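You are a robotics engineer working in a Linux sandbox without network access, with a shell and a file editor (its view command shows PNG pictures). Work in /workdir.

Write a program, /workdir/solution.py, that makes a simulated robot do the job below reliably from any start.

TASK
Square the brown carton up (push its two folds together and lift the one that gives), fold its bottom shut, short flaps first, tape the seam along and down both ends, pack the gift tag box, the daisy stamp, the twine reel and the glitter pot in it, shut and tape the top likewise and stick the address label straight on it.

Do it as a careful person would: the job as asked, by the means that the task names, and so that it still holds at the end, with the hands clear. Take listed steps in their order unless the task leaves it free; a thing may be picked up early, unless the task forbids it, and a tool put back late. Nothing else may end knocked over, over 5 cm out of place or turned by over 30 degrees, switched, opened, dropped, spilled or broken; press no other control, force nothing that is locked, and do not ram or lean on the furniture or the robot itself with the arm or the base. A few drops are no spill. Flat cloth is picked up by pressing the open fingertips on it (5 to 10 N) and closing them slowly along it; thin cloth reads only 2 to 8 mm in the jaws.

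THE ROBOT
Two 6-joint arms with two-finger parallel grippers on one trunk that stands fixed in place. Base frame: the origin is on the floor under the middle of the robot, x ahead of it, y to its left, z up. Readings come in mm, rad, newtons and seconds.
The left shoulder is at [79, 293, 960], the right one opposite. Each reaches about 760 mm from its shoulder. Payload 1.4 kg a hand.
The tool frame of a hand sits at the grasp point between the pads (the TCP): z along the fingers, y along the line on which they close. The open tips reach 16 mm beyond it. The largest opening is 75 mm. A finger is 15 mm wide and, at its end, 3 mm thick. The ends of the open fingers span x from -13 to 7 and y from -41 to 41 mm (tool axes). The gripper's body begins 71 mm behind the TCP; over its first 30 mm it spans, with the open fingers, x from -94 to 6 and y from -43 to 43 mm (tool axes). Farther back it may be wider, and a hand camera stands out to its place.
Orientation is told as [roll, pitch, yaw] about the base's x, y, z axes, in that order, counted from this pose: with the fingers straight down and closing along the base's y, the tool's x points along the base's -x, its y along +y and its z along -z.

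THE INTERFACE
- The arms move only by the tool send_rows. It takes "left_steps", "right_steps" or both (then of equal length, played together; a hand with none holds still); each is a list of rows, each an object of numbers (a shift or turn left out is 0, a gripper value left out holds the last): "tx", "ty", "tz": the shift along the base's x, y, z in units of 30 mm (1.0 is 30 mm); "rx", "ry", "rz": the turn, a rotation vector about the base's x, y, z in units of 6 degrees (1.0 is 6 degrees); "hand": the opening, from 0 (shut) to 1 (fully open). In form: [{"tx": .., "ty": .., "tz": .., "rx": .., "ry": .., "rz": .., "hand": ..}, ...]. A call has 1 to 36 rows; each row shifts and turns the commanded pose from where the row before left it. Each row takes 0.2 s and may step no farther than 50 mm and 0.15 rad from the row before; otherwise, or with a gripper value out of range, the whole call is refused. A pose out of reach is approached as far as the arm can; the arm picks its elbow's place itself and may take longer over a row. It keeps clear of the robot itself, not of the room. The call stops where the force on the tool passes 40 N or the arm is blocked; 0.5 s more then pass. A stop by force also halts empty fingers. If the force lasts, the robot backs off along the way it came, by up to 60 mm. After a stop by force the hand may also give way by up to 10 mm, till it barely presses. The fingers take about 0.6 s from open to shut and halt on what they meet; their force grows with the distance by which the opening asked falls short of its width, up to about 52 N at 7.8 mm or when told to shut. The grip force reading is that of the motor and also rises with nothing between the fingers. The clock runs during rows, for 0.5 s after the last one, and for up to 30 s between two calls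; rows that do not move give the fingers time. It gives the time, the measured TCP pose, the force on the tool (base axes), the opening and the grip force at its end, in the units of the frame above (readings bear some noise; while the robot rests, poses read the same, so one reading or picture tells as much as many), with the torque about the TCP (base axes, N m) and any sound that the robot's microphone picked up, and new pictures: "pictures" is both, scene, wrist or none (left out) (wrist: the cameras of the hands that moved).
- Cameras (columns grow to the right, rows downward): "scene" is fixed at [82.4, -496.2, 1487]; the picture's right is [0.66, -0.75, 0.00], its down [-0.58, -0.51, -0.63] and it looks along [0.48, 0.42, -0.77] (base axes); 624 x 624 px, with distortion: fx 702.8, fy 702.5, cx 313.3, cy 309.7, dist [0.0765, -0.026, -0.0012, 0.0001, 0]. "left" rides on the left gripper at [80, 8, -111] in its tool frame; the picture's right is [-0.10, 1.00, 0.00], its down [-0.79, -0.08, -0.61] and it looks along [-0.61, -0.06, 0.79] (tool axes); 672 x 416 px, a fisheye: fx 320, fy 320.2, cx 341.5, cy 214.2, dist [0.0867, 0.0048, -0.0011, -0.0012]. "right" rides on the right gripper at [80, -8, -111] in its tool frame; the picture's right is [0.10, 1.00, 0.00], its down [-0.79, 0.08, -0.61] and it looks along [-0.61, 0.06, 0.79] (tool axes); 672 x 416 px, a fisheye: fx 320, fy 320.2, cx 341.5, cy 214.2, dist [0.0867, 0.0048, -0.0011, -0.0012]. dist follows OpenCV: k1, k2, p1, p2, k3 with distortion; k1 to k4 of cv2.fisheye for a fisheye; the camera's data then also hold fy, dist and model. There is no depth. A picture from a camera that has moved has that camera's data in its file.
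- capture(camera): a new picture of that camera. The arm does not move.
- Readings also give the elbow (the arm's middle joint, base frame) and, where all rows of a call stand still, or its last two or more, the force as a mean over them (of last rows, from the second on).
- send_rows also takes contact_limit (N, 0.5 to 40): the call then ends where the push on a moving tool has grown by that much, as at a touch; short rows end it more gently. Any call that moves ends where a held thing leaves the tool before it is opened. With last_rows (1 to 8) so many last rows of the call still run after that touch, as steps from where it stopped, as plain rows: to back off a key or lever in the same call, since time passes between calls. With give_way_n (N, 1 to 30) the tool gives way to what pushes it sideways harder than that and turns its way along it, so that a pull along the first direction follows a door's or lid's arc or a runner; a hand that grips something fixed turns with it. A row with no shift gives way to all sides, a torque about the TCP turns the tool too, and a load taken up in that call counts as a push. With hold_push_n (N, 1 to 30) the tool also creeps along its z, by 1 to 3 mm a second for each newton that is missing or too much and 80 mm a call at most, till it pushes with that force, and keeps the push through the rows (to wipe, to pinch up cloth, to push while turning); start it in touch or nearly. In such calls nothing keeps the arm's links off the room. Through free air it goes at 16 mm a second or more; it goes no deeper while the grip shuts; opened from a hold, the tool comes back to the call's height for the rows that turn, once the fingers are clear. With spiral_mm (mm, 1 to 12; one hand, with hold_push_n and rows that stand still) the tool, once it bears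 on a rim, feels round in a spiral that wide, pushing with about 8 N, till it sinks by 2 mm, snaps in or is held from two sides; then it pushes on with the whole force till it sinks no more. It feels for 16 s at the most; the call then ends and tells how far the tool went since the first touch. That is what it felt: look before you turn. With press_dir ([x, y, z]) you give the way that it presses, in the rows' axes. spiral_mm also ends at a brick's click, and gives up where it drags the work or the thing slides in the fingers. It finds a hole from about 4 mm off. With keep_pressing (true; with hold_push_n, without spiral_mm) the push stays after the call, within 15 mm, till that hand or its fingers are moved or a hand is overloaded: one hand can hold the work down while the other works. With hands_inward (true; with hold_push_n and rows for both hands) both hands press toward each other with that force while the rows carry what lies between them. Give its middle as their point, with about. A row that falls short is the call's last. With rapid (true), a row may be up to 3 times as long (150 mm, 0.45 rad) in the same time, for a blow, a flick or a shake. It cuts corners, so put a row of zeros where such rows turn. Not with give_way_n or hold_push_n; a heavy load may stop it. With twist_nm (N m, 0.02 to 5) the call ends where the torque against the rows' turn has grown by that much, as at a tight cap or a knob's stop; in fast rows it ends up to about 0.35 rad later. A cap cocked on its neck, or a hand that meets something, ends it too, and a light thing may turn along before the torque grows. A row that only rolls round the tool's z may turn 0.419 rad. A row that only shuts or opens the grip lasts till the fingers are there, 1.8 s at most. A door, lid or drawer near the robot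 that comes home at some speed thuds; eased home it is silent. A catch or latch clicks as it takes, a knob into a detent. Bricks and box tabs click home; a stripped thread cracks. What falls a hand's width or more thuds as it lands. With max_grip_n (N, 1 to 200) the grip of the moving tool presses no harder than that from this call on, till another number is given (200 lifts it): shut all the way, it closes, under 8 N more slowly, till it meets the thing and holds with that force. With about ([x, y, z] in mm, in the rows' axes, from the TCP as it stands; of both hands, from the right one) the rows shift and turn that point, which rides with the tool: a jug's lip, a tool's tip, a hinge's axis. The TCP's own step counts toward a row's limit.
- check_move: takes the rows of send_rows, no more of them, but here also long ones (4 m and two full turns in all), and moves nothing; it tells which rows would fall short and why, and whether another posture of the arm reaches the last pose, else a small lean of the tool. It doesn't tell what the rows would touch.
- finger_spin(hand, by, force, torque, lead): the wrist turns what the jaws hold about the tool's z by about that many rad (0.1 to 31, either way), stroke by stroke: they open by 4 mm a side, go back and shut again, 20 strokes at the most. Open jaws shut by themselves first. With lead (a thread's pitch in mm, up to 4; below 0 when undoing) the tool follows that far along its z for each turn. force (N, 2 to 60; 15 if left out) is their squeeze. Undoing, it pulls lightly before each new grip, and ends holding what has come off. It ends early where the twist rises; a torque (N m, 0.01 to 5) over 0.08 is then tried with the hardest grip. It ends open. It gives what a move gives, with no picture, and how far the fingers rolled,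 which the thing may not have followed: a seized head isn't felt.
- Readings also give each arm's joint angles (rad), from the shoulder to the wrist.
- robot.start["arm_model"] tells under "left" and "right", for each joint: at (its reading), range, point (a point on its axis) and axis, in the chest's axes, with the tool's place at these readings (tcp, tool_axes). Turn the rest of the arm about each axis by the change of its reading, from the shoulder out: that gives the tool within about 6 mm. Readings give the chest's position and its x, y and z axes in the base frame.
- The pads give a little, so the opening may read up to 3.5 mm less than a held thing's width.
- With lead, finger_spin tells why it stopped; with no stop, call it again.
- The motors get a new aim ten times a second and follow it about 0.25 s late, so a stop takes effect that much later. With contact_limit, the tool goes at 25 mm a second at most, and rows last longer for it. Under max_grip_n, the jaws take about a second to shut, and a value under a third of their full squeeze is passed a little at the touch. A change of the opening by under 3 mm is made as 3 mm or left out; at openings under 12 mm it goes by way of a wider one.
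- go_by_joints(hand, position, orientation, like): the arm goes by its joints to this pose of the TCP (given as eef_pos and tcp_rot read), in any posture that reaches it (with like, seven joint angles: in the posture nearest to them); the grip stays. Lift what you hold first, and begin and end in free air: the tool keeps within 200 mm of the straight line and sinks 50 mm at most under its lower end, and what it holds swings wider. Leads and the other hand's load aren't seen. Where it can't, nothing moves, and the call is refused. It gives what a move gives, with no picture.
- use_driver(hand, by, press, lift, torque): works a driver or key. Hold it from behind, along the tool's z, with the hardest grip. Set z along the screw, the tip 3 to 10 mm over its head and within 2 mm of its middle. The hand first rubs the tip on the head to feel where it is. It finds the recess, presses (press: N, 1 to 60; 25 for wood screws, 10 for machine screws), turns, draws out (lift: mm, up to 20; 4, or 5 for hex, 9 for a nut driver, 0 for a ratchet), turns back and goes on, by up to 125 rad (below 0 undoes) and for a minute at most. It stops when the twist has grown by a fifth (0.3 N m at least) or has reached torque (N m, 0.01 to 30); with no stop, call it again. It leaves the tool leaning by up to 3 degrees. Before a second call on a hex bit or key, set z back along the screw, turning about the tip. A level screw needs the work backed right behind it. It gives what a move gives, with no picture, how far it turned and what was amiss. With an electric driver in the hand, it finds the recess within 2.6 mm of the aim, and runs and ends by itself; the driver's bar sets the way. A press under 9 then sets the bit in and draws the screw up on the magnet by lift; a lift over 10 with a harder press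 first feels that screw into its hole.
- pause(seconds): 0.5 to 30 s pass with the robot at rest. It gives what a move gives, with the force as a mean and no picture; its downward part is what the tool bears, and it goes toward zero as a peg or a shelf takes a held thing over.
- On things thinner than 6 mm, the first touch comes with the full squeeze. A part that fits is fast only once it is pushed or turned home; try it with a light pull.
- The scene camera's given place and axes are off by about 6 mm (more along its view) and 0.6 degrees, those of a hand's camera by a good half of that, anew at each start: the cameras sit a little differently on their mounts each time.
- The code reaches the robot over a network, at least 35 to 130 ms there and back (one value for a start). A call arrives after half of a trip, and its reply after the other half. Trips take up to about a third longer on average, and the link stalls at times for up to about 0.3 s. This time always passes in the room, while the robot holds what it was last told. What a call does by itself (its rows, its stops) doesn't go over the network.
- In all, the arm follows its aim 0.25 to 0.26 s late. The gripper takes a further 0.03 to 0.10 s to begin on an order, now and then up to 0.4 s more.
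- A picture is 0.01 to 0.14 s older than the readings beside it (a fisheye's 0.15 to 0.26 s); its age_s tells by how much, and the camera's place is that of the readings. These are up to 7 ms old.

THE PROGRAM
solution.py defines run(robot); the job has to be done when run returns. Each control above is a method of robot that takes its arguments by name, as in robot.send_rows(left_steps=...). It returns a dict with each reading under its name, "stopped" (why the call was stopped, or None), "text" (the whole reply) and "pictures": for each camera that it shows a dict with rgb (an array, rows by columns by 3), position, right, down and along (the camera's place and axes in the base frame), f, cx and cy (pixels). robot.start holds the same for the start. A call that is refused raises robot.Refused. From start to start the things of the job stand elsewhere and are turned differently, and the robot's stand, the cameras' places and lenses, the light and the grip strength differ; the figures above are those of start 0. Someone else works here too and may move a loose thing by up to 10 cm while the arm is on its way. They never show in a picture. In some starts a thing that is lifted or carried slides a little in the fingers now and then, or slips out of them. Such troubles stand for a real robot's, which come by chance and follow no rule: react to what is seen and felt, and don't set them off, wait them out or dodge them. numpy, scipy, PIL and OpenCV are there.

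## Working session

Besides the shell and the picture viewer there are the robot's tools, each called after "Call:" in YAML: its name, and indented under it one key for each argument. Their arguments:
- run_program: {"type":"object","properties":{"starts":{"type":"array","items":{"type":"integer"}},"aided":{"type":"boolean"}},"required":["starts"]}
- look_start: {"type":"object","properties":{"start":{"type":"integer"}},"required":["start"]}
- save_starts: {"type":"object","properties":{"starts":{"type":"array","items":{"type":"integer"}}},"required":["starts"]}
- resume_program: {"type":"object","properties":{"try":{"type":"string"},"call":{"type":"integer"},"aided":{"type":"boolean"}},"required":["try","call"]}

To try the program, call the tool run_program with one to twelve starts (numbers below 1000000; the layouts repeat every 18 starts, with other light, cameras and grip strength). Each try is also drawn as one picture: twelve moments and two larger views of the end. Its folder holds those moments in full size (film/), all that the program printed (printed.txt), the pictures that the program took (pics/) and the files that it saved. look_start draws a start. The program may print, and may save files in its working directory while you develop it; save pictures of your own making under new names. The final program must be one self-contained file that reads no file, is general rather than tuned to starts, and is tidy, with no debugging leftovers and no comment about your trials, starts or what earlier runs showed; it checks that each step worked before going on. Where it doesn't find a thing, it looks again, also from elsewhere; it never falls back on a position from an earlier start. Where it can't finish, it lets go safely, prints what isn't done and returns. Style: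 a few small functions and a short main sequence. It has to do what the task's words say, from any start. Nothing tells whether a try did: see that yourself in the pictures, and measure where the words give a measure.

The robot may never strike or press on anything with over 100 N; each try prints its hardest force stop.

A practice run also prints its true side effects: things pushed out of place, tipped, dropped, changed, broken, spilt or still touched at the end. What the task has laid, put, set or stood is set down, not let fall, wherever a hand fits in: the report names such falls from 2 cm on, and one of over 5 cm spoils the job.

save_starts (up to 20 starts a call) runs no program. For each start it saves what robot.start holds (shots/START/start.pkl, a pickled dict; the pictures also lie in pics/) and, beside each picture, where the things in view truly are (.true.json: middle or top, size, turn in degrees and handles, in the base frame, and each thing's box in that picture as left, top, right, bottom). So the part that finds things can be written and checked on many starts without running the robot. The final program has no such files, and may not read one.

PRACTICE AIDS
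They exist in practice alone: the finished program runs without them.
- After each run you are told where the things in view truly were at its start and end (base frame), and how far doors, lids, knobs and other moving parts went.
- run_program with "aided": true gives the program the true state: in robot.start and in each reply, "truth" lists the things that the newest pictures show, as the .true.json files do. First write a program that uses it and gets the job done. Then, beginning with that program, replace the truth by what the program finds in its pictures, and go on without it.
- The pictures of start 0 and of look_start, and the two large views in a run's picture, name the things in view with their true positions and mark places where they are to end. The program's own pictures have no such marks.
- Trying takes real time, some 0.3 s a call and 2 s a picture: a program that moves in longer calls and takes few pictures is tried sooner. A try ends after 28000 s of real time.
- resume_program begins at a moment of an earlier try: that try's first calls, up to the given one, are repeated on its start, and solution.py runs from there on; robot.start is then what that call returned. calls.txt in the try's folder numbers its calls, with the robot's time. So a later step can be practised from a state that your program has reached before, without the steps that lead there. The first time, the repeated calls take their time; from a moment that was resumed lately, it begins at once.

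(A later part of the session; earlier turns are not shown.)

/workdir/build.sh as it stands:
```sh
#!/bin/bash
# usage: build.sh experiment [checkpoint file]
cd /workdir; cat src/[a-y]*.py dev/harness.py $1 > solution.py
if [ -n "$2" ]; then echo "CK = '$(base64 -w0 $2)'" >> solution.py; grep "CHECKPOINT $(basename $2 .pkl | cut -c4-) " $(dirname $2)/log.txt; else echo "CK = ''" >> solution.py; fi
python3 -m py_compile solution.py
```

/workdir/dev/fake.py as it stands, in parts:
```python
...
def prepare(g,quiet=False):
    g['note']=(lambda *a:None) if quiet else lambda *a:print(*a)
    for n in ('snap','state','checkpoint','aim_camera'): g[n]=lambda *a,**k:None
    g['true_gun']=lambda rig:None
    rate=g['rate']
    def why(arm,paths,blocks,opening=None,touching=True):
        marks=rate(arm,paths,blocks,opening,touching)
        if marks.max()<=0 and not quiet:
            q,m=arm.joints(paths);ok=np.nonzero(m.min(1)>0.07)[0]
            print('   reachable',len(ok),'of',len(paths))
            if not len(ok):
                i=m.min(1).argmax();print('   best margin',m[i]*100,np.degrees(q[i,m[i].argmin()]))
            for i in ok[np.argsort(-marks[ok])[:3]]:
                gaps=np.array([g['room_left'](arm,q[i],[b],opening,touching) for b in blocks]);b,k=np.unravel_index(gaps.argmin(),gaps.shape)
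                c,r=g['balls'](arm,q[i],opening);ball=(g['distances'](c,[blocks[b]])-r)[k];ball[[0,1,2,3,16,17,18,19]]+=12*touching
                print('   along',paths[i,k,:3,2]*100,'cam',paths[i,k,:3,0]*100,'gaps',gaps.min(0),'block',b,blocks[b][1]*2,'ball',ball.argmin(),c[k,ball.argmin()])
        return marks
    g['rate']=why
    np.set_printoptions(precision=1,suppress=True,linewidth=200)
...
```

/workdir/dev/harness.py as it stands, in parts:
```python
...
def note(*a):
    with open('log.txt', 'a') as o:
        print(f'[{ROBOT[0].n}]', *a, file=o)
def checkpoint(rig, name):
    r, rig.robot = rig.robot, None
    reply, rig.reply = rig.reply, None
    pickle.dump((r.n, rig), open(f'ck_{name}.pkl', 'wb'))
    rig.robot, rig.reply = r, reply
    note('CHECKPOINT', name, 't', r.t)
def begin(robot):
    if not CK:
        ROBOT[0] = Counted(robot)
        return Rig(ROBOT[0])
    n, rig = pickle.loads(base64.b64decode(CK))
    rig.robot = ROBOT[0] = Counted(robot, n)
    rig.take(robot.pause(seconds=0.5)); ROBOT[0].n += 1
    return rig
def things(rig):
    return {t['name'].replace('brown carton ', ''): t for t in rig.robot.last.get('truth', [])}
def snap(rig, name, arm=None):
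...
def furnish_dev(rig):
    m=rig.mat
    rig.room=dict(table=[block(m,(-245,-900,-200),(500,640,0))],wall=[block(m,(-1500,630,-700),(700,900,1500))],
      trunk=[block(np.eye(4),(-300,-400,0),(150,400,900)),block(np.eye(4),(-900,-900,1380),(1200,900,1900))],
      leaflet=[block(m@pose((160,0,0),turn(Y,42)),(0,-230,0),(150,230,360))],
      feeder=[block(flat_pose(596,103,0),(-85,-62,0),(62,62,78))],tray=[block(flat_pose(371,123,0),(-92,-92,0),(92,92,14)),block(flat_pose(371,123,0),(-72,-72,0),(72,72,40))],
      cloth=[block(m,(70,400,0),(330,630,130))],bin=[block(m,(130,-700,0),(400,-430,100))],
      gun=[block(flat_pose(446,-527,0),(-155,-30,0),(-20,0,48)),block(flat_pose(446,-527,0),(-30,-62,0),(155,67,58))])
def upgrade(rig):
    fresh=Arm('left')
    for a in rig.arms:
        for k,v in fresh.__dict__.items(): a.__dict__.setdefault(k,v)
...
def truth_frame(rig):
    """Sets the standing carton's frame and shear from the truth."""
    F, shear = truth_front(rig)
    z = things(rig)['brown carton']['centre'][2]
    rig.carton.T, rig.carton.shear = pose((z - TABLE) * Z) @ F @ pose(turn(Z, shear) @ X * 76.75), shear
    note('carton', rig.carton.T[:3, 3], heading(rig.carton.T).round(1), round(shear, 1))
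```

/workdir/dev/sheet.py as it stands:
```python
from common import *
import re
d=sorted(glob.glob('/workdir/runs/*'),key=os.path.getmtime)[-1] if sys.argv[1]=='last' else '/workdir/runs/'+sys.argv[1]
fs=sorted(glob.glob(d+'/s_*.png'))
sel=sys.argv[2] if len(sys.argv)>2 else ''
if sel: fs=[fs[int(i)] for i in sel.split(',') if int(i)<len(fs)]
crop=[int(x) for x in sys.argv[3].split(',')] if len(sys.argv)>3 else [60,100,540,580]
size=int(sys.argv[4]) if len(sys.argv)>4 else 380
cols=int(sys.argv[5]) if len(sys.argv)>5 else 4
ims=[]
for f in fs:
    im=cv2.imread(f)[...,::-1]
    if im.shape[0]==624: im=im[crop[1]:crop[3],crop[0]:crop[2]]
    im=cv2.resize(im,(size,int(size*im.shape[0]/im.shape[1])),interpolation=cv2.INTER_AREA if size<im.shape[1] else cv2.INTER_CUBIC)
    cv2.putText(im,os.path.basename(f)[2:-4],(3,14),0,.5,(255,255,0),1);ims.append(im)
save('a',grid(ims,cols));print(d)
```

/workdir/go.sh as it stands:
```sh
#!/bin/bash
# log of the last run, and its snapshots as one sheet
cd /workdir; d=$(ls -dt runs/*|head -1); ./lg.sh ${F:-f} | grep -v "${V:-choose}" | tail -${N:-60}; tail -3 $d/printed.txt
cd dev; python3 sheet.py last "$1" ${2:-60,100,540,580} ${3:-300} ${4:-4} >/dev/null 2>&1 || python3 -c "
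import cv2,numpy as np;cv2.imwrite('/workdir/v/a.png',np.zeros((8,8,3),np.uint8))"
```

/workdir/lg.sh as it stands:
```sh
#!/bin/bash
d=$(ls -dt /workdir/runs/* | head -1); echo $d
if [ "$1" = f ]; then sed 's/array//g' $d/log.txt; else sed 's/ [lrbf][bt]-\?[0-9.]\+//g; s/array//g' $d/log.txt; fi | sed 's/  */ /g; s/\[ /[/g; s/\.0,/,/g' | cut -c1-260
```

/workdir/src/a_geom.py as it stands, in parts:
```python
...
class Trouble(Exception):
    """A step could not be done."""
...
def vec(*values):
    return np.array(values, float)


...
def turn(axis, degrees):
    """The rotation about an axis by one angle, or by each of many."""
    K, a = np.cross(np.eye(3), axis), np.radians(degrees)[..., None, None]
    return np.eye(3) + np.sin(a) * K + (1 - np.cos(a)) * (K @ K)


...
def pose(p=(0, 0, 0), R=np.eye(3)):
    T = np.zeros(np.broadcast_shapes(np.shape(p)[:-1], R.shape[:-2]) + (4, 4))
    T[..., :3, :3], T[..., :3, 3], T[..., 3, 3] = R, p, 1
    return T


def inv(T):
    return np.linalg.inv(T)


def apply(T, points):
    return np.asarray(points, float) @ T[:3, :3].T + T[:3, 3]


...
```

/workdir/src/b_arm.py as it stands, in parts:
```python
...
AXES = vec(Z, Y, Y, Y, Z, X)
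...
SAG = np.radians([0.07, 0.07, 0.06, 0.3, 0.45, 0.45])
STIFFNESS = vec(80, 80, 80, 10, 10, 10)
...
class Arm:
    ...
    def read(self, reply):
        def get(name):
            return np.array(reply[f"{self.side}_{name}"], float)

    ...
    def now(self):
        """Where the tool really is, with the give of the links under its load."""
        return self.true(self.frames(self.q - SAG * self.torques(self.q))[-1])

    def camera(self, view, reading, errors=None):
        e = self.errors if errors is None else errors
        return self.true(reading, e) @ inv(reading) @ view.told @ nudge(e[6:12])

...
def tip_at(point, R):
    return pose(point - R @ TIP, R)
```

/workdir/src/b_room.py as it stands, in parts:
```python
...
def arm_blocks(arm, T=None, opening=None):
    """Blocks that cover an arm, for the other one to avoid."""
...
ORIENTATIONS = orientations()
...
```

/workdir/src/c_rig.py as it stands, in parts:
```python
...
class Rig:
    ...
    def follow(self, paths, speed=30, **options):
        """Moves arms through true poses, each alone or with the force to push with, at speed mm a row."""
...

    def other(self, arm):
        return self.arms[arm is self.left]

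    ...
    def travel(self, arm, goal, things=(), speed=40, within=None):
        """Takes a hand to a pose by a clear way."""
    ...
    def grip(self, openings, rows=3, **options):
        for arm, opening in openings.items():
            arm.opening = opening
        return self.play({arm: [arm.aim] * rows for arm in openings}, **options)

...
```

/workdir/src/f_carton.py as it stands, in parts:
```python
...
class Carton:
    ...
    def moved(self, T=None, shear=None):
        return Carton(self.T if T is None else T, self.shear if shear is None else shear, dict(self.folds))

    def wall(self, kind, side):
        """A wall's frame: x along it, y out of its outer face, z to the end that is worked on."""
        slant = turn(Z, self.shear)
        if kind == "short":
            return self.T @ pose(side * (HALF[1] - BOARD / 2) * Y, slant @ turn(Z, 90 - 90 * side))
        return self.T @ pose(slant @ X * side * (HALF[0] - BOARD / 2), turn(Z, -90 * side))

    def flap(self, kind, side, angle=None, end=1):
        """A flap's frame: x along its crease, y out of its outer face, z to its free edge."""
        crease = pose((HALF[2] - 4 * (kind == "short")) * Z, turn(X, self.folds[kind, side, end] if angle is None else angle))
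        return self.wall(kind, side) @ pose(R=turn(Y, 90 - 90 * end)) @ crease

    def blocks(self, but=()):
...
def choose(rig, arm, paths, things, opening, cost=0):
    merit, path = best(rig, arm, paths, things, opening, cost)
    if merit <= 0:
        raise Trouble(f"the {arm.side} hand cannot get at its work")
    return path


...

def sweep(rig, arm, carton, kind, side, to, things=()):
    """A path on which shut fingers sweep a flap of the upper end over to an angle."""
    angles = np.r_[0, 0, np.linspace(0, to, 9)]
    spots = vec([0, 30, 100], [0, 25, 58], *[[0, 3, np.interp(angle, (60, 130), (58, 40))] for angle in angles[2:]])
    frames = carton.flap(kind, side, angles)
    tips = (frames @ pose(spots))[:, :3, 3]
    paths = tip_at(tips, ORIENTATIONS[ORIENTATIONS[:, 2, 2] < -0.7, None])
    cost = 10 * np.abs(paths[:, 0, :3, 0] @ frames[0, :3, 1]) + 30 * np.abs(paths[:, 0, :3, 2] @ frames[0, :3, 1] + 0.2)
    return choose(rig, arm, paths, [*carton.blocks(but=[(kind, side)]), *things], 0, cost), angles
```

Call:
resume_program:
  try: "runs/012_start16"
  call: 56
  aided: true

```text
start 16: the program ran to its end; ended at 200 s after 80 calls; force stops 0; side effects: carton left bottom is still touched; picture: runs/040_start16/film.png
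truly, at the start (base frame, mm): brown carton middle [425.0, -140.0, 742.0], turned -90.0 degrees; gift tag box middle [422.0, 160.0, 758.0], turned -90.0 degrees; brown carton inside top [380.0, -140.0, 818.0], turned -90.0 degrees; daisy stamp middle [338.0, 83.0, 756.0], turned -90.0 degrees; twine reel middle [338.0, 167.0, 761.0], turned -90.0 degrees; glitter pot middle [422.0, 75.0, 761.0], turned -90.0 degrees; address label middle [579.0, 105.0, 815.0], turned -90.0 degrees; brown carton left bottom flap middle [340.0, -110.0, 748.0], turned to 0.0 degrees (shut 90.0, open 0.0); brown carton front bottom flap middle [336.0, -140.0, 742.0], turned to 0.0 degrees (shut 90.0, open 0.0); picking tray middle [380.0, 125.0, 746.0], turned -90.0 degrees; brown carton left wall middle [425.0, -110.0, 748.0], turned to 2.0 degrees (shut 90.0, open 0.0); brown carton back bottom flap middle [336.0, -290.0, 751.0], turned to 0.0 degrees (shut 90.0, open 0.0); brown carton left top flap middle [510.0, -110.0, 748.0], turned to 0.0 degrees (shut 90.0, open 0.0); brown carton back wall middle [425.0, -290.0, 751.0], turned to 178.0 degrees (shut 90.0, open 0.0); brown carton front top flap middle [514.0, -140.0, 742.0], turned to 0.0 degrees (shut 90.0, open 0.0); brown carton right bottom flap middle [340.0, -320.0, 744.0], turned to -0.0 degrees (shut 90.0, open 0.0)
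truly, at the end (base frame, mm): brown carton middle [279.0, -109.0, 866.0], turned -86.0 degrees; gift tag box middle [422.0, 160.0, 758.0], turned -90.0 degrees; brown carton inside top [355.0, -103.0, 911.0], turned -86.0 degrees; daisy stamp middle [338.0, 83.0, 756.0], turned -90.0 degrees; twine reel middle [338.0, 167.0, 761.0], turned -90.0 degrees; glitter pot middle [422.0, 75.0, 761.0], turned -90.0 degrees; address label middle [579.0, 105.0, 815.0], turned -90.0 degrees; brown carton left bottom flap middle [348.0, -6.0, 951.0], turned to 3.0 degrees (shut 90.0, open 0.0); brown carton right bottom flap middle [364.0, -205.0, 949.0], turned to 19.1 degrees (shut 90.0, open 0.0); brown carton left wall middle [348.0, -4.0, 866.0], turned to 84.4 degrees (shut 90.0, open 0.0); brown carton front bottom flap middle [279.0, -109.0, 955.0], turned to 0.0 degrees (shut 90.0, open 0.0); brown carton back bottom flap middle [434.0, -112.0, 955.0], turned to -1.6 degrees (shut 90.0, open 0.0); brown carton right wall middle [364.0, -217.0, 866.0], turned to 84.4 degrees (shut 90.0, open 0.0); brown carton back wall middle [433.0, -112.0, 866.0], turned to 95.6 degrees (shut 90.0, open 0.0); brown carton left top flap middle [348.0, -3.0, 782.0], turned to -1.3 degrees (shut 90.0, open 0.0); brown carton front top flap middle [278.0, -109.0, 778.0], turned to -0.8 degrees (shut 90.0, open 0.0)
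truly, parts that move: brown carton left bottom flap turns from 90 (shut) to 0 (open) degrees: 0 at the start, 0 to 4.1 on the way, 3 at the end; brown carton front bottom flap turns from 90 (shut) to 0 (open) degrees: 0 at the start, 0 to 0 on the way, 0 at the end; brown carton left wall turns from 90 (shut) to 0 (open) degrees: 2 at the start, 2 to 135 on the way, 84.4 at the end; brown carton back bottom flap turns from 90 (shut) to 0 (open) degrees: 0 at the start, -13.7 to 9.8 on the way, -1.6 at the end; brown carton left top flap turns from 90 (shut) to 0 (open) degrees: 0 at the start, -1.4 to 0 on the way, -1.3 at the end; brown carton back wall turns from 90 (shut) to 0 (open) degrees: 178 at the start, 45 to 178 on the way, 95.6 at the end; brown carton front top flap turns from 90 (shut) to 0 (open) degrees: 0 at the start, -0.8 to 3.6 on the way, -0.8 at the end; brown carton right bottom flap turns from 90 (shut) to 0 (open) degrees: -0 at the start, -5.7 to 38.1 on the way, 19.1 at the end
```

```bash
/workdir/go.sh 4,5,6,7,8,9,10,11
```

```text
/workdir/runs/040_start16
[65] open None ([425, -137, 742.0], -90, 0) rb-0.0 lb0.0 bb0.0 lt0.0 rt-0.0 rw3.2 lw3.2 bw176.8 | L [414.6 -31. 741.2] [-3.3 25.9 10.2] R [415.8 -406.1 746.8] [0.8 -25.7 -1.7]
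[67] open None ([429, -138, 742.0], -88, 0) lb0.0 rb-0.0 bb0.0 fb0.0 lt0.0 rt-0.0 lw40.0 rw40.0 bw140.0 | L [414.3 -32.5 742.2] [-2.3 14.7 10.3] R [427.8 -372. 834.4] [-0.5 -11.6 2.8]
[69] open None ([427, -141, 743.0], -88, 1) lb0.0 rb-0.0 bb0.0 fb0.0 lt0.0 rt-0.0 lw51.5 rw51.5 bw128.5 | L [413.4 -33.7 745. ] [2.2 5. -3.9] R [424.8 -354.3 855.2] [0.9 -5.7 1.1]
[71] open None ([427, -199, 746.0], -88, 3) lb0.0 rb-0.0 bb0.0 fb0.0 lt0.0 rt-0.0 lw101.2 rw101.2 bw78.8 | L [411.4 -91.6 748.4] [-0.1 2. 0.3] R [420.6 -294.6 889.1] [-0.4 -2.3 -0.1]
[73] open None ([426, -204, 742.0], -90, 0) lb0.0 rb-0.0 fb0.0 lt0.0 rt-0.0 ft0.0 lw44.1 rw44.1 | L [411.6 -94.7 750.5] [-0.9 1. 1. ] R [416.1 -480.2 798.6] [-2. 2.4 1.1]
[75] CHECKPOINT opened t 112.9
[82] pinched ([416, -172, 781.0], -91, 20) bb-14 rb-0 fb0 lb0 bt-0 rt1 bw163 rw17 lw17 | L [341.8 -291.8 864.9] [1.2 -3.6 -1.1] R [257.9 -425.8 1018.5] [-0.1 -0.3 -1.9]
[84] half ([219, -92, 834.0], -75, 49) bb-9 rb-0 fb0 lb0 bt-0 rt1 ft3 bw144 lw36 | L [248.7 -183.6 966.6] [1.2 -8. 0.6] R [257.9 -425.8 1018.7] [0.4 -0.5 -1.3]
[86] up ([297, -69, 866.0], -75, 90) bb10 rb-6 fb0 lb0 bt-0 rt1 bw142 rw38 lw38 | L [397.3 -138.2 953.5] [-3.7 4. 1.5] R [257.9 -425.8 1018.7] [-0.1 -1.3 -1.1]
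[90] carton [350.8 -117.8 866. ] 15.0 -52.6
[90] CHECKPOINT stood t 143.0
[98] both ([299, -71, 866.0], -74, 90) lb1 rb0 fb0 bb0 lt-1 rt1 lw36 rw36 bw144 | L [330.2 -19.4 953.6] [0.5 -1.9 4.3] R [386.6 -228.3 960.4] [-1.7 0.9 0.1]
[100] over ([280, -164, 877.0], -110, 87) lb2 rb-1 bb0 fb0 lt-1 rt1 lw135 rw135 bw45 | L [383.4 -20.3 959.8] [-3.9 -1.5 0.8] R [311. -220.5 977. ] [7.1 -0.7 1.2]
[102] square ([277, -129, 868.0], -87, 90) lb0 rb-0 bb-0 fb0 lt-1 rt1 lw86 rw86 bw94 | L [347.8 -21.1 953.8] [6. -7.1 5.7] R [359.3 -235. 964.8] [1. 0.1 2.4]
[104] right open ([277, -129, 868.0], -87, 90) lb0.2 rb-0.1 bb-0.5 fb0.0 lt-1.4 rt1.1 lw86.4 rw86.4 bw93.6 | L [348.1 -21.5 953.8] [3.3 -3.7 4. ] R [359.2 -233.9 964.1] [0.6 -0.5 2.2]
[106] carton [344.7 -131.9 868. ] 3.0 -3.7
[106] CHECKPOINT square t 168.2
[110] fold0 ([278, -129, 868.0], -87, 90) lb0 rb-0 fb0 bb-0 lt-1 rt1 lw86 rw86 bw94 | L [348.2 -21.6 954.1] [2.7 -3.4 3.5] R [351.7 -264.9 976.7] [3.1 -1.9 2.3]
[112] fold0 ([278, -129, 868.0], -87, 90) lb0.0 rb-0.1 fb0.0 bb-0.5 lt-1.3 rt1.1 lw85.9 rw85.9 bw94.1 | L [348.2 -21.6 954.1] [2.9 -3.4 3.7] R [349.1 -242.2 974.5] [-1.6 -1.3 -0.1]
[114] fold16 ([280, -129, 868.0], -86, 90) lb0.1 rb7.1 fb0.0 bb-0.5 lt-1.3 rt1.1 lw84.8 rw84.8 bw95.2 | L [347.9 -21.2 953.6] [2.9 -2.8 3.5] R [353.1 -231.4 974.5] [-0.4 -2.8 1.6]
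[116] fold32 ([283, -128, 869.0], -84, 90) lb1 rb12 fb0 bb-0 lt-1 rt1 lw83 rw83 bw97 | L [347.5 -19.4 953.5] [2.7 -3.1 4.9] R [359.8 -223.1 973.5] [1.8 -4.1 4.5]
[118] fold49 ([286, -124, 868.0], -82, 90) lb1.1 rb20.5 bb-0.6 fb0.0 lt-1.3 rt1.1 lw81.4 rw81.4 bw98.6 | L [346.8 -17.7 953.3] [2.8 -2.6 3.6] R [365.4 -211.9 967.6] [1.3 -4.8 4. ]
[120] fold65 ([288, -124, 867.0], -80, 90) lb0.5 rb32.0 bb-3.4 fb0.0 lt-1.3 rt1.1 lw80.2 rw80.2 bw99.8 | L [346.8 -17.8 953.3] [2.2 -2.8 3.7] R [369.8 -202.4 959.2] [0.8 -4.7 5.4]
[122] fold81 ([288, -123, 866.0], -80, 90) lb0 rb38 bb-5 fb0 rt1 lt-1 rw80 lw80 bw100 | L [346.9 -17.3 954.1] [2.4 -2.4 3.9] R [371.2 -203.9 948.1] [0.3 -3. 7.6]
[124] fold98 ([290, -121, 866.0], -80, 90) rb38.1 lb0.6 bb-5.4 fb0.0 rt1.1 lt-1.3 rw79.4 lw79.4 bw100.6 | L [347.6 -16. 954.1] [2.7 -2.3 3.3] R [376. -208.8 937.6] [-0.4 -5.2 9.8]
[126] fold114 ([291, -121, 866.0], -79, 90) lb0.7 rb37.6 fb0.0 bb-5.6 rt1.1 lt-1.3 rw79.1 lw79.1 bw100.9 | L [347.4 -15.2 953.8] [2.2 -1.7 2.9] R [379.8 -214.8 928.7] [-0.5 -4. 10.4]
[128] fold130 ([291, -120, 866.0], -79, 90) lb1 rb30 fb0 bb-4 rt1 lt-1 rw79 lw79 bw101 | L [348. -14.6 953.8] [1.7 -1. 3.6] R [381.7 -222.7 919. ] [0.7 -1.8 10. ]
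[130] back ([280, -109, 867.0], -85, 90) lb3.4 rb23.5 fb0.0 bb-1.6 rt1.1 lt-1.3 rw84.1 lw84.1 bw95.9 | L [346.5 -5.2 953.6] [1.7 -0.8 4. ] R [360.4 -215.4 919.9] [-1.1 -6.5 -0.5]
[130] CHECKPOINT one t 193.3
[132] back ([278, -108, 867.0], -86, 90) rb22.6 lb4.1 fb0.0 bb-1.6 rt1.1 lt-1.3 rw85.0 lw85.0 bw95.0 | L [346.7 -4.5 953.7] [2.2 -0.8 4. ] R [351.5 -207.7 939.1] [0.6 -3.4 -2.1]
[134] free ([279, -109, 866.0], -85, 90) lb3 rb19 fb0 bb-2 lt-1 ft-1 lw84 rw84 bw96 | L [347.4 -6.2 953.7] [2.8 -0.7 3.8] R [352.3 -192.2 1011.9] [-2.5 -1.1 -2.5]
[136] freeR ([279, -109, 866.0], -86, 90) lb3 rb19 fb0 bb-2 lt-1 ft-1 lw84 rw84 bw96 | L [347.4 -6.2 953.7] [2.1 -0.9 3.5] R [352.1 -191.5 1011.9] [-2.9 -1.4 -2. ]
```

View /workdir/v/a.png

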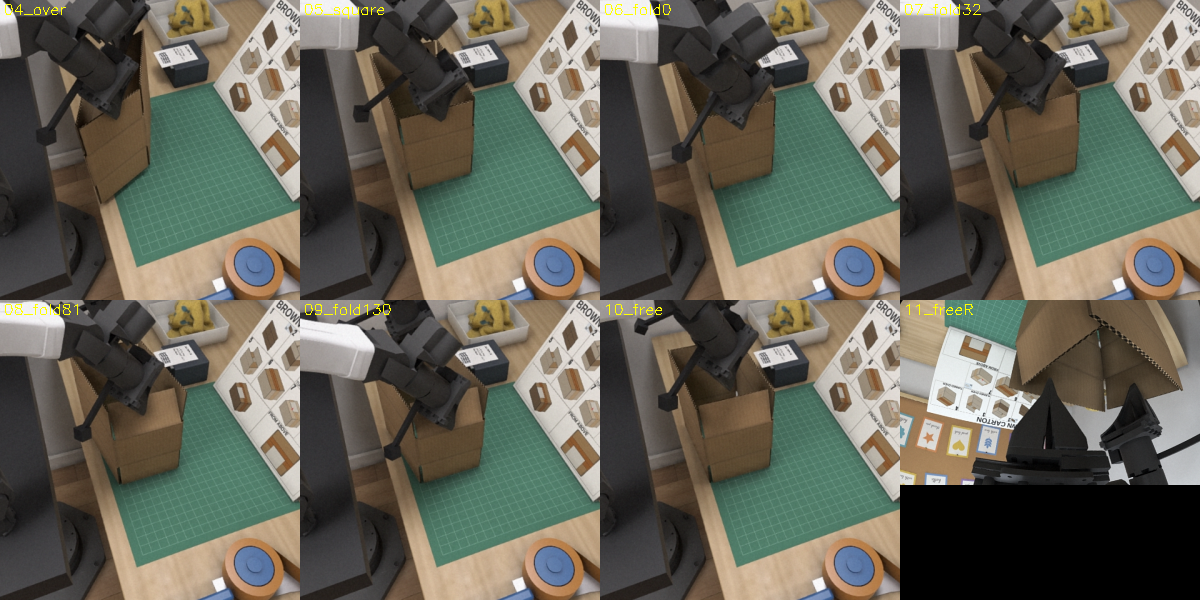

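```bash
cd /workdir; python3 - <<'E'
s=open('/workdir/src/b_arm.py').read()
s=s.replace('''    def camera(self, view''','''    def lag(self):
        """How far the working point is short of its goal, and the further push that would take it there."""
        frames = np.array(self.frames(self.q))
        axes = np.einsum("nij,nj->ni", frames[:6, :3, :3], AXES)
        levers = np.cross(axes, apply(frames[6], self.point) - frames[:6, :3, 3])
        short = apply(self.goal, self.point) - apply(self.now(), self.point)
        return short, np.linalg.solve(levers.T * (1 / STIFFNESS + SAG) @ levers / 1000 + np.eye(3), short)

    def camera(self, view''')
open('/workdir/src/b_arm.py','w').write(s)
s=open('/workdir/src/c_rig.py').read()
s=s.replace('''    def other(self, arm):''','''    def work(self, paths, speed=10, within=5, most=7):
        """Follows paths of (pose, push) against a resistance, mending each push by up to so many newtons as the hand lags."""
        extras = {arm: np.zeros(3) for arm in paths}
        for goals in zip(*paths.values()):
            for _ in range(3):
                stopped = self.follow({arm: [(T, push + extras[arm])] for arm, (T, push) in zip(paths, goals)}, speed)
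                if stopped:
                    raise Trouble(f"a hand was stopped at work: {stopped}")
                lags = {arm: arm.lag() for arm in paths}
                for arm, (_, more) in lags.items():
                    extras[arm] = (extras[arm] + 0.8 * more) / max(np.linalg.norm(extras[arm] + 0.8 * more) / most, 1)
                if all(np.linalg.norm(short) < within for short, _ in lags.values()):
                    break
            brief(self, *[x for arm in paths for x in (arm.side[0], lags[arm][0], arm.push)])
        return max(np.linalg.norm(short) for short, _ in lags.values())

    def other(self, arm):''')
open('/workdir/src/c_rig.py','w').write(s)
s=open('/workdir/src/f_carton.py').read()
s=s.replace("over=66","over=57")
s=s[:s.index('def sweep')]+'''def sweep(rig, arm, carton, kind, side, to, things=()):
    """Poses and pushes with which shut fingers sweep a flap of the upper end over to an angle."""
    angles = np.r_[0, np.linspace(0, to, int(to / 15) + 1)]
    frames = carton.flap(kind, side, angles)
    tips = (frames @ pose(vec([0, 28, 70], *[[0, 4, 58]] * (len(angles) - 1))))[:, :3, 3]
    starts = ORIENTATIONS[(ORIENTATIONS[:, :, 2] @ frames[0, :3, 1] < 0) & (np.abs(ORIENTATIONS[:, :, 2] @ frames[0, :3, 0]) < 0.6)]
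    paths = np.concatenate([tip_at(tips, turn(frames[0, :3, 0], share * angles) @ starts[:, None]) for share in (0.15, 0.35)])
    slant = 1 + np.einsum("nki,ki->nk", paths[..., :3, 2], frames[:, :3, 1])
    body = carton.moved()
    body.folds[kind, side, 1] = angles + 10
    path = choose(rig, arm, paths, [*body.blocks(), *things], 0, 15 * slant.max(1))
    return list(zip(path, -frames[:, :3, 1] * np.interp(angles, (0, 15, 90), (0, 3.5, 5))[:, None]))
'''
open('/workdir/src/f_carton.py','w').write(s)
s=open('/workdir/dev/harness.py').read()
s+='''def brief(rig, *more):
    T = things(rig); c = T.get('brown carton')
    note(*([c['centre'], c['yaw'], c['tilt']] if c else []), ' '.join(f"{''.join(w[0] for w in n.split()[:2])}{t['now']:.0f}" for n, t in sorted(T.items(), key=lambda i: i[0].split()[1:]) if 'now' in t and abs(t['now']) > 2 and n not in ('right wall', 'back wall')), *more)
'''
open('/workdir/dev/harness.py','w').write(s)
s=open('/workdir/dev/fake.py').read()
s=s.replace("('snap','state',","('snap','brief','state',")
open('/workdir/dev/fake.py','w').write(s)
E
cat > dev/e2.py <<'E'

def run(robot):
    rig=begin(robot); upgrade(rig); furnish_dev(rig)
    L,R=rig.arms
    carton=rig.carton
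    F=carton.wall('short',1)
    hold=F@pose(R=turn(Z,7))@inv(F)@L.goal
    rig.follow({L:[hold]},speed=8)
    truth_frame(rig)
    plan=sweep(rig,R,carton,'short',-1,135,arm_blocks(L))
    rig.grip({R:0})
    rig.travel(R,plan[0][0],carton.blocks(),within=2)
    rig.work({R:plan[1:],L:[(hold,-push*(1,1,0)) for T,push in plan[1:]]})
    snap(rig,'down'); snap(rig,'down',R)
    checkpoint(rig,'one')
    for T,push in plan[-3:2:-2]:
        rig.follow({R:[T],L:[hold]},speed=10); brief(rig,R.lag()[0])
    snap(rig,'free')
E
./build.sh dev/e2.py runs/040_start16/ck_square.pkl; cd dev; python3 fake.py
```

```text
[106] CHECKPOINT square t 168.2
choose right 13 of 2496 mark 3.0 along [ 31.6  80.6 -50. ] cam [-54.  -28.1 -79.4]
robot time 28.39999999999999 cpu 0.7512292861938477 bad 0
```

Call:
resume_program:
  try: "runs/040_start16"
  call: 106
  aided: true

```text
start 16: the program ran to its end; ended at 214 s after 42 calls; force stops 0; side effects: carton left bottom is still touched; picture: runs/041_start16/film.png
truly, at the start (base frame, mm): brown carton middle [425.0, -140.0, 742.0], turned -90.0 degrees; gift tag box middle [422.0, 160.0, 758.0], turned -90.0 degrees; brown carton inside top [380.0, -140.0, 818.0], turned -90.0 degrees; daisy stamp middle [338.0, 83.0, 756.0], turned -90.0 degrees; twine reel middle [338.0, 167.0, 761.0], turned -90.0 degrees; glitter pot middle [422.0, 75.0, 761.0], turned -90.0 degrees; address label middle [579.0, 105.0, 815.0], turned -90.0 degrees; brown carton left bottom flap middle [340.0, -110.0, 748.0], turned to 0.0 degrees (shut 90.0, open 0.0); brown carton front bottom flap middle [336.0, -140.0, 742.0], turned to 0.0 degrees (shut 90.0, open 0.0); picking tray middle [380.0, 125.0, 746.0], turned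 -90.0 degrees; brown carton left wall middle [425.0, -110.0, 748.0], turned to 2.0 degrees (shut 90.0, open 0.0); brown carton back bottom flap middle [336.0, -290.0, 751.0], turned to 0.0 degrees (shut 90.0, open 0.0); brown carton left top flap middle [510.0, -110.0, 748.0], turned to 0.0 degrees (shut 90.0, open 0.0); brown carton back wall middle [425.0, -290.0, 751.0], turned to 178.0 degrees (shut 90.0, open 0.0); brown carton front top flap middle [514.0, -140.0, 742.0], turned to 0.0 degrees (shut 90.0, open 0.0); brown carton right bottom flap middle [340.0, -320.0, 744.0], turned to -0.0 degrees (shut 90.0, open 0.0)
truly, at the end (base frame, mm): brown carton middle [286.0, -131.0, 866.0], turned -84.0 degrees; gift tag box middle [422.0, 160.0, 758.0], turned -90.0 degrees; brown carton inside top [362.0, -123.0, 911.0], turned -84.0 degrees; daisy stamp middle [338.0, 83.0, 756.0], turned -90.0 degrees; twine reel middle [338.0, 167.0, 761.0], turned -90.0 degrees; glitter pot middle [422.0, 75.0, 761.0], turned -90.0 degrees; address label middle [579.0, 105.0, 815.0], turned -90.0 degrees; brown carton left bottom flap middle [350.0, -18.0, 951.0], turned to 0.4 degrees (shut 90.0, open 0.0); brown carton right bottom flap middle [370.0, -192.0, 920.0], turned to 80.0 degrees (shut 90.0, open 0.0); brown carton left wall middle [350.0, -17.0, 866.0], turned to 89.2 degrees (shut 90.0, open 0.0); brown carton back bottom flap middle [439.0, -116.0, 955.0], turned to -0.4 degrees (shut 90.0, open 0.0); brown carton right wall middle [374.0, -230.0, 866.0], turned to 89.2 degrees (shut 90.0, open 0.0); brown carton front bottom flap middle [286.0, -131.0, 955.0], turned to 0.0 degrees (shut 90.0, open 0.0); brown carton back wall middle [438.0, -116.0,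 866.0], turned to 90.8 degrees (shut 90.0, open 0.0); brown carton left top flap middle [350.0, -16.0, 782.0], turned to -1.3 degrees (shut 90.0, open 0.0); brown carton right top flap middle [374.0, -229.0, 782.0], turned to 1.0 degrees (shut 90.0, open 0.0)
truly, parts that move: brown carton left bottom flap turns from 90 (shut) to 0 (open) degrees: 0 at the start, 0 to 2.4 on the way, 0.4 at the end; brown carton front bottom flap turns from 90 (shut) to 0 (open) degrees: 0 at the start, 0 to 0 on the way, 0 at the end; brown carton left wall turns from 90 (shut) to 0 (open) degrees: 2 at the start, 2 to 135 on the way, 89.2 at the end; brown carton back bottom flap turns from 90 (shut) to 0 (open) degrees: 0 at the start, -13.7 to 9.8 on the way, -0.4 at the end; brown carton left top flap turns from 90 (shut) to 0 (open) degrees: 0 at the start, -1.4 to 0 on the way, -1.3 at the end; brown carton back wall turns from 90 (shut) to 0 (open) degrees: 178 at the start, 45 to 178 on the way, 90.8 at the end; brown carton front top flap turns from 90 (shut) to 0 (open) degrees: 0 at the start, 0 to 1.3 on the way, 0.8 at the end; brown carton right bottom flap turns from 90 (shut) to 0 (open) degrees: -0 at the start, -5.7 to 138.3 on the way, 80 at the end
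```

```bash
V=xx /workdir/go.sh "" 60,100,540,580 400 3
```

```text
/workdir/runs/041_start16
[109] carton [351.4 -125.9 866. ] 7.0 -1.7
[109] choose right 10 of 2304 mark 1.6 along [0. 64.3 -76.6] cam [0. 76.6 64.3]
[114] [285, -131, 866.0] -83.0 90 lw88 r [-1.2 0.8 -0.4] [-0.3 0.7 -0.3] l [5.5 -1. -5.3] [1.4 -0.4 -2.3]
[117] [286, -131, 866.0] -83.0 90 rb16 lw88 r [0.2 -0.8 -0.9] [-0.7 4.3 -2. ] l [3.8 -1.2 -4.4] [3.7 -4.4 -5.6]
[120] [286, -131, 866.0] -83.0 90 rb30 lw88 r [-1.6 2.1 3.1] [-1.2 4.4 -2.1] l [3.8 -0.7 -4.8] [3.7 -4.5 -6. ]
[123] [285, -131, 866.0] -84.0 90 rb46 lw89 r [1. 0.5 2.6] [-1.3 4.5 -1.8] l [3.1 -1.2 -4.9] [3.6 -4.1 -6.1]
[126] [285, -131, 866.0] -84.0 90 rb60 lw89 r [0.9 -0.2 0.7] [-1.1 4. -2. ] l [3.6 -0.7 -4.4] [3.4 -3.4 -6.1]
[129] [285, -131, 866.0] -84.0 90 rb72 lw89 r [0.7 0.3 -1. ] [-0.7 3.3 -3.4] l [2.9 -0.9 -5.3] [3.1 -2.5 -6.2]
[132] [285, -131, 866.0] -84.0 90 rb92 bt2 lw89 r [0.7 -0.5 2.3] [-0.3 2.1 -4.2] l [1.6 -2.2 -4.4] [2.8 -1.4 -6.2]
[135] [285, -131, 866.0] -84.0 90 rb106 bt2 lw89 r [0.9 0.4 0.4] [-0. 0.9 -4.2] l [1.1 -1.9 -4.5] [2.4 -0.3 -6.3]
[138] [285, -131, 866.0] -84.0 90 rb122 bt2 lw89 r [0.2 0.4 0.3] [0.2 0. -3.9] l [2.3 -0.6 -4.9] [2.1 0.8 -6.4]
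[141] [286, -131, 866.0] -84.0 90 rb138 bt2 lw89 r [-0.6 1.2 -0.2] [0.3 -0.7 -3.5] l [1.5 -1.8 -5. ] [1.9 1.8 -6.4]
[142] down ([286, -131, 866.0], -84, 90) lb0 rb138 bb-0 fb0 rt1 bt2 rw89 bw91 lw89 | L [350.8 -14.8 953.9] [2.2 -3.6 11.1] R [361. -189.4 875. ] [-1.7 -0.1 4.2]
[144] down ([286, -131, 866.0], -84, 90) lb0 rb138 bb-0 fb0 rt1 bt2 rw89 bw91 lw89 | L [351.1 -15.2 954. ] [1.3 -3.9 10.8] R [360.7 -188.7 875. ] [-0.9 0.2 3.2]
[144] CHECKPOINT one t 209.1
[145] [286, -131, 866.0] -84.0 90 rb103 bt2 lw89 [-0. -1.5 -1.6]
[146] [286, -131, 866.0] -84.0 90 rb80 lw89 [-0.9 0.5 0.9]
[147] [286, -131, 866.0] -84.0 90 rb80 lw89 [-1.2 0.7 -0.2]
[148] free ([286, -131, 866.0], -84, 90) lb0 rb80 bb-0 fb0 lt-1 rt1 lw89 rw89 bw91 | L [349.6 -16.3 953.5] [2.4 -0.9 3.4] R [362.1 -194.5 957. ] [-4.7 1.8 -2.1]
```

View /workdir/v/a.png

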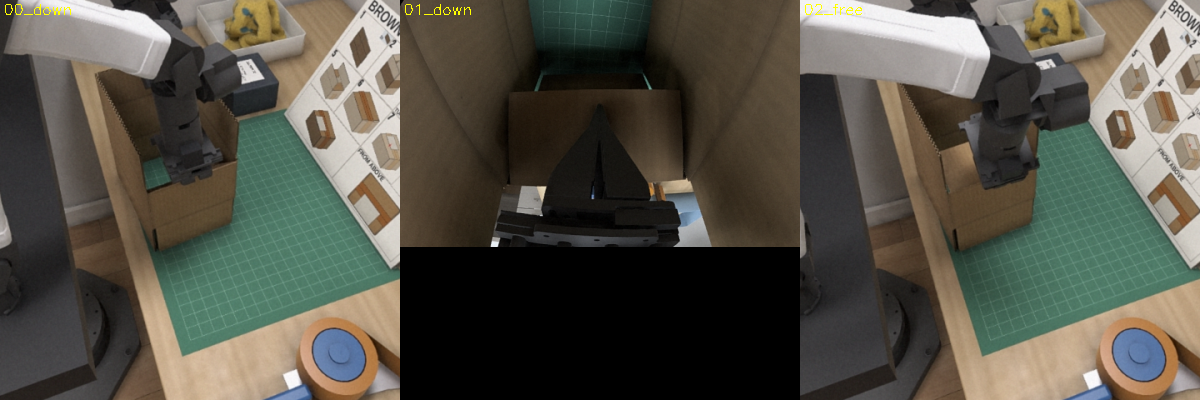

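```bash
cd /workdir; ls; wc -l src/*.py dev/*.py; cat build.sh go.sh
```

```text
__pycache__
build.sh
dev
go.sh
lg.sh
pics
runs
shots
solution.py
src
start0
truthtab.py
v
  120 src/a_geom.py
  143 src/b_arm.py
  110 src/b_room.py
  137 src/c_rig.py
  161 src/d_mat.py
   58 src/e_cal.py
  175 src/f_carton.py
   33 src/g_gun.py
   31 dev/common.py
   28 dev/e1.py
   18 dev/e2.py
   29 dev/e_cal.py
   57 dev/fake.py
  118 dev/harness.py
    9 dev/kfit.py
   16 dev/sheet.py
   14 dev/t1.py
   25 dev/t10.py
   18 dev/t11.py
    9 dev/t12.py
   12 dev/t13.py
   11 dev/t14.py
   16 dev/t15.py
   24 dev/t16.py
   27 dev/t17.py
   13 dev/t18.py
   13 dev/t19.py
   17 dev/t2.py
    7 dev/t20.py
   16 dev/t21.py
   16 dev/t22.py
   15 dev/t3.py
    7 dev/t4.py
   17 dev/t5.py
   20 dev/t6.py
   40 dev/t7.py
   17 dev/t8.py
   28 dev/t9.py
 1625 total
#!/bin/bash
# usage: build.sh experiment [checkpoint file]
cd /workdir; cat src/[a-y]*.py dev/harness.py $1 > solution.py
if [ -n "$2" ]; then echo "CK = '$(base64 -w0 $2)'" >> solution.py; grep "CHECKPOINT $(basename $2 .pkl | cut -c4-) " $(dirname $2)/log.txt; else echo "CK = ''" >> solution.py; fi
python3 -m py_compile solution.py
#!/bin/bash
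# log of the last run, and its snapshots as one sheet
cd /workdir; d=$(ls -dt runs/*|head -1); ./lg.sh ${F:-f} | grep -v "${V:-choose}" | tail -${N:-60}; tail -3 $d/printed.txt
cd dev; python3 sheet.py last "$1" ${2:-60,100,540,580} ${3:-300} ${4:-4} >/dev/null 2>&1 || python3 -c "
import cv2,numpy as np;cv2.imwrite('/workdir/v/a.png',np.zeros((8,8,3),np.uint8))"
```

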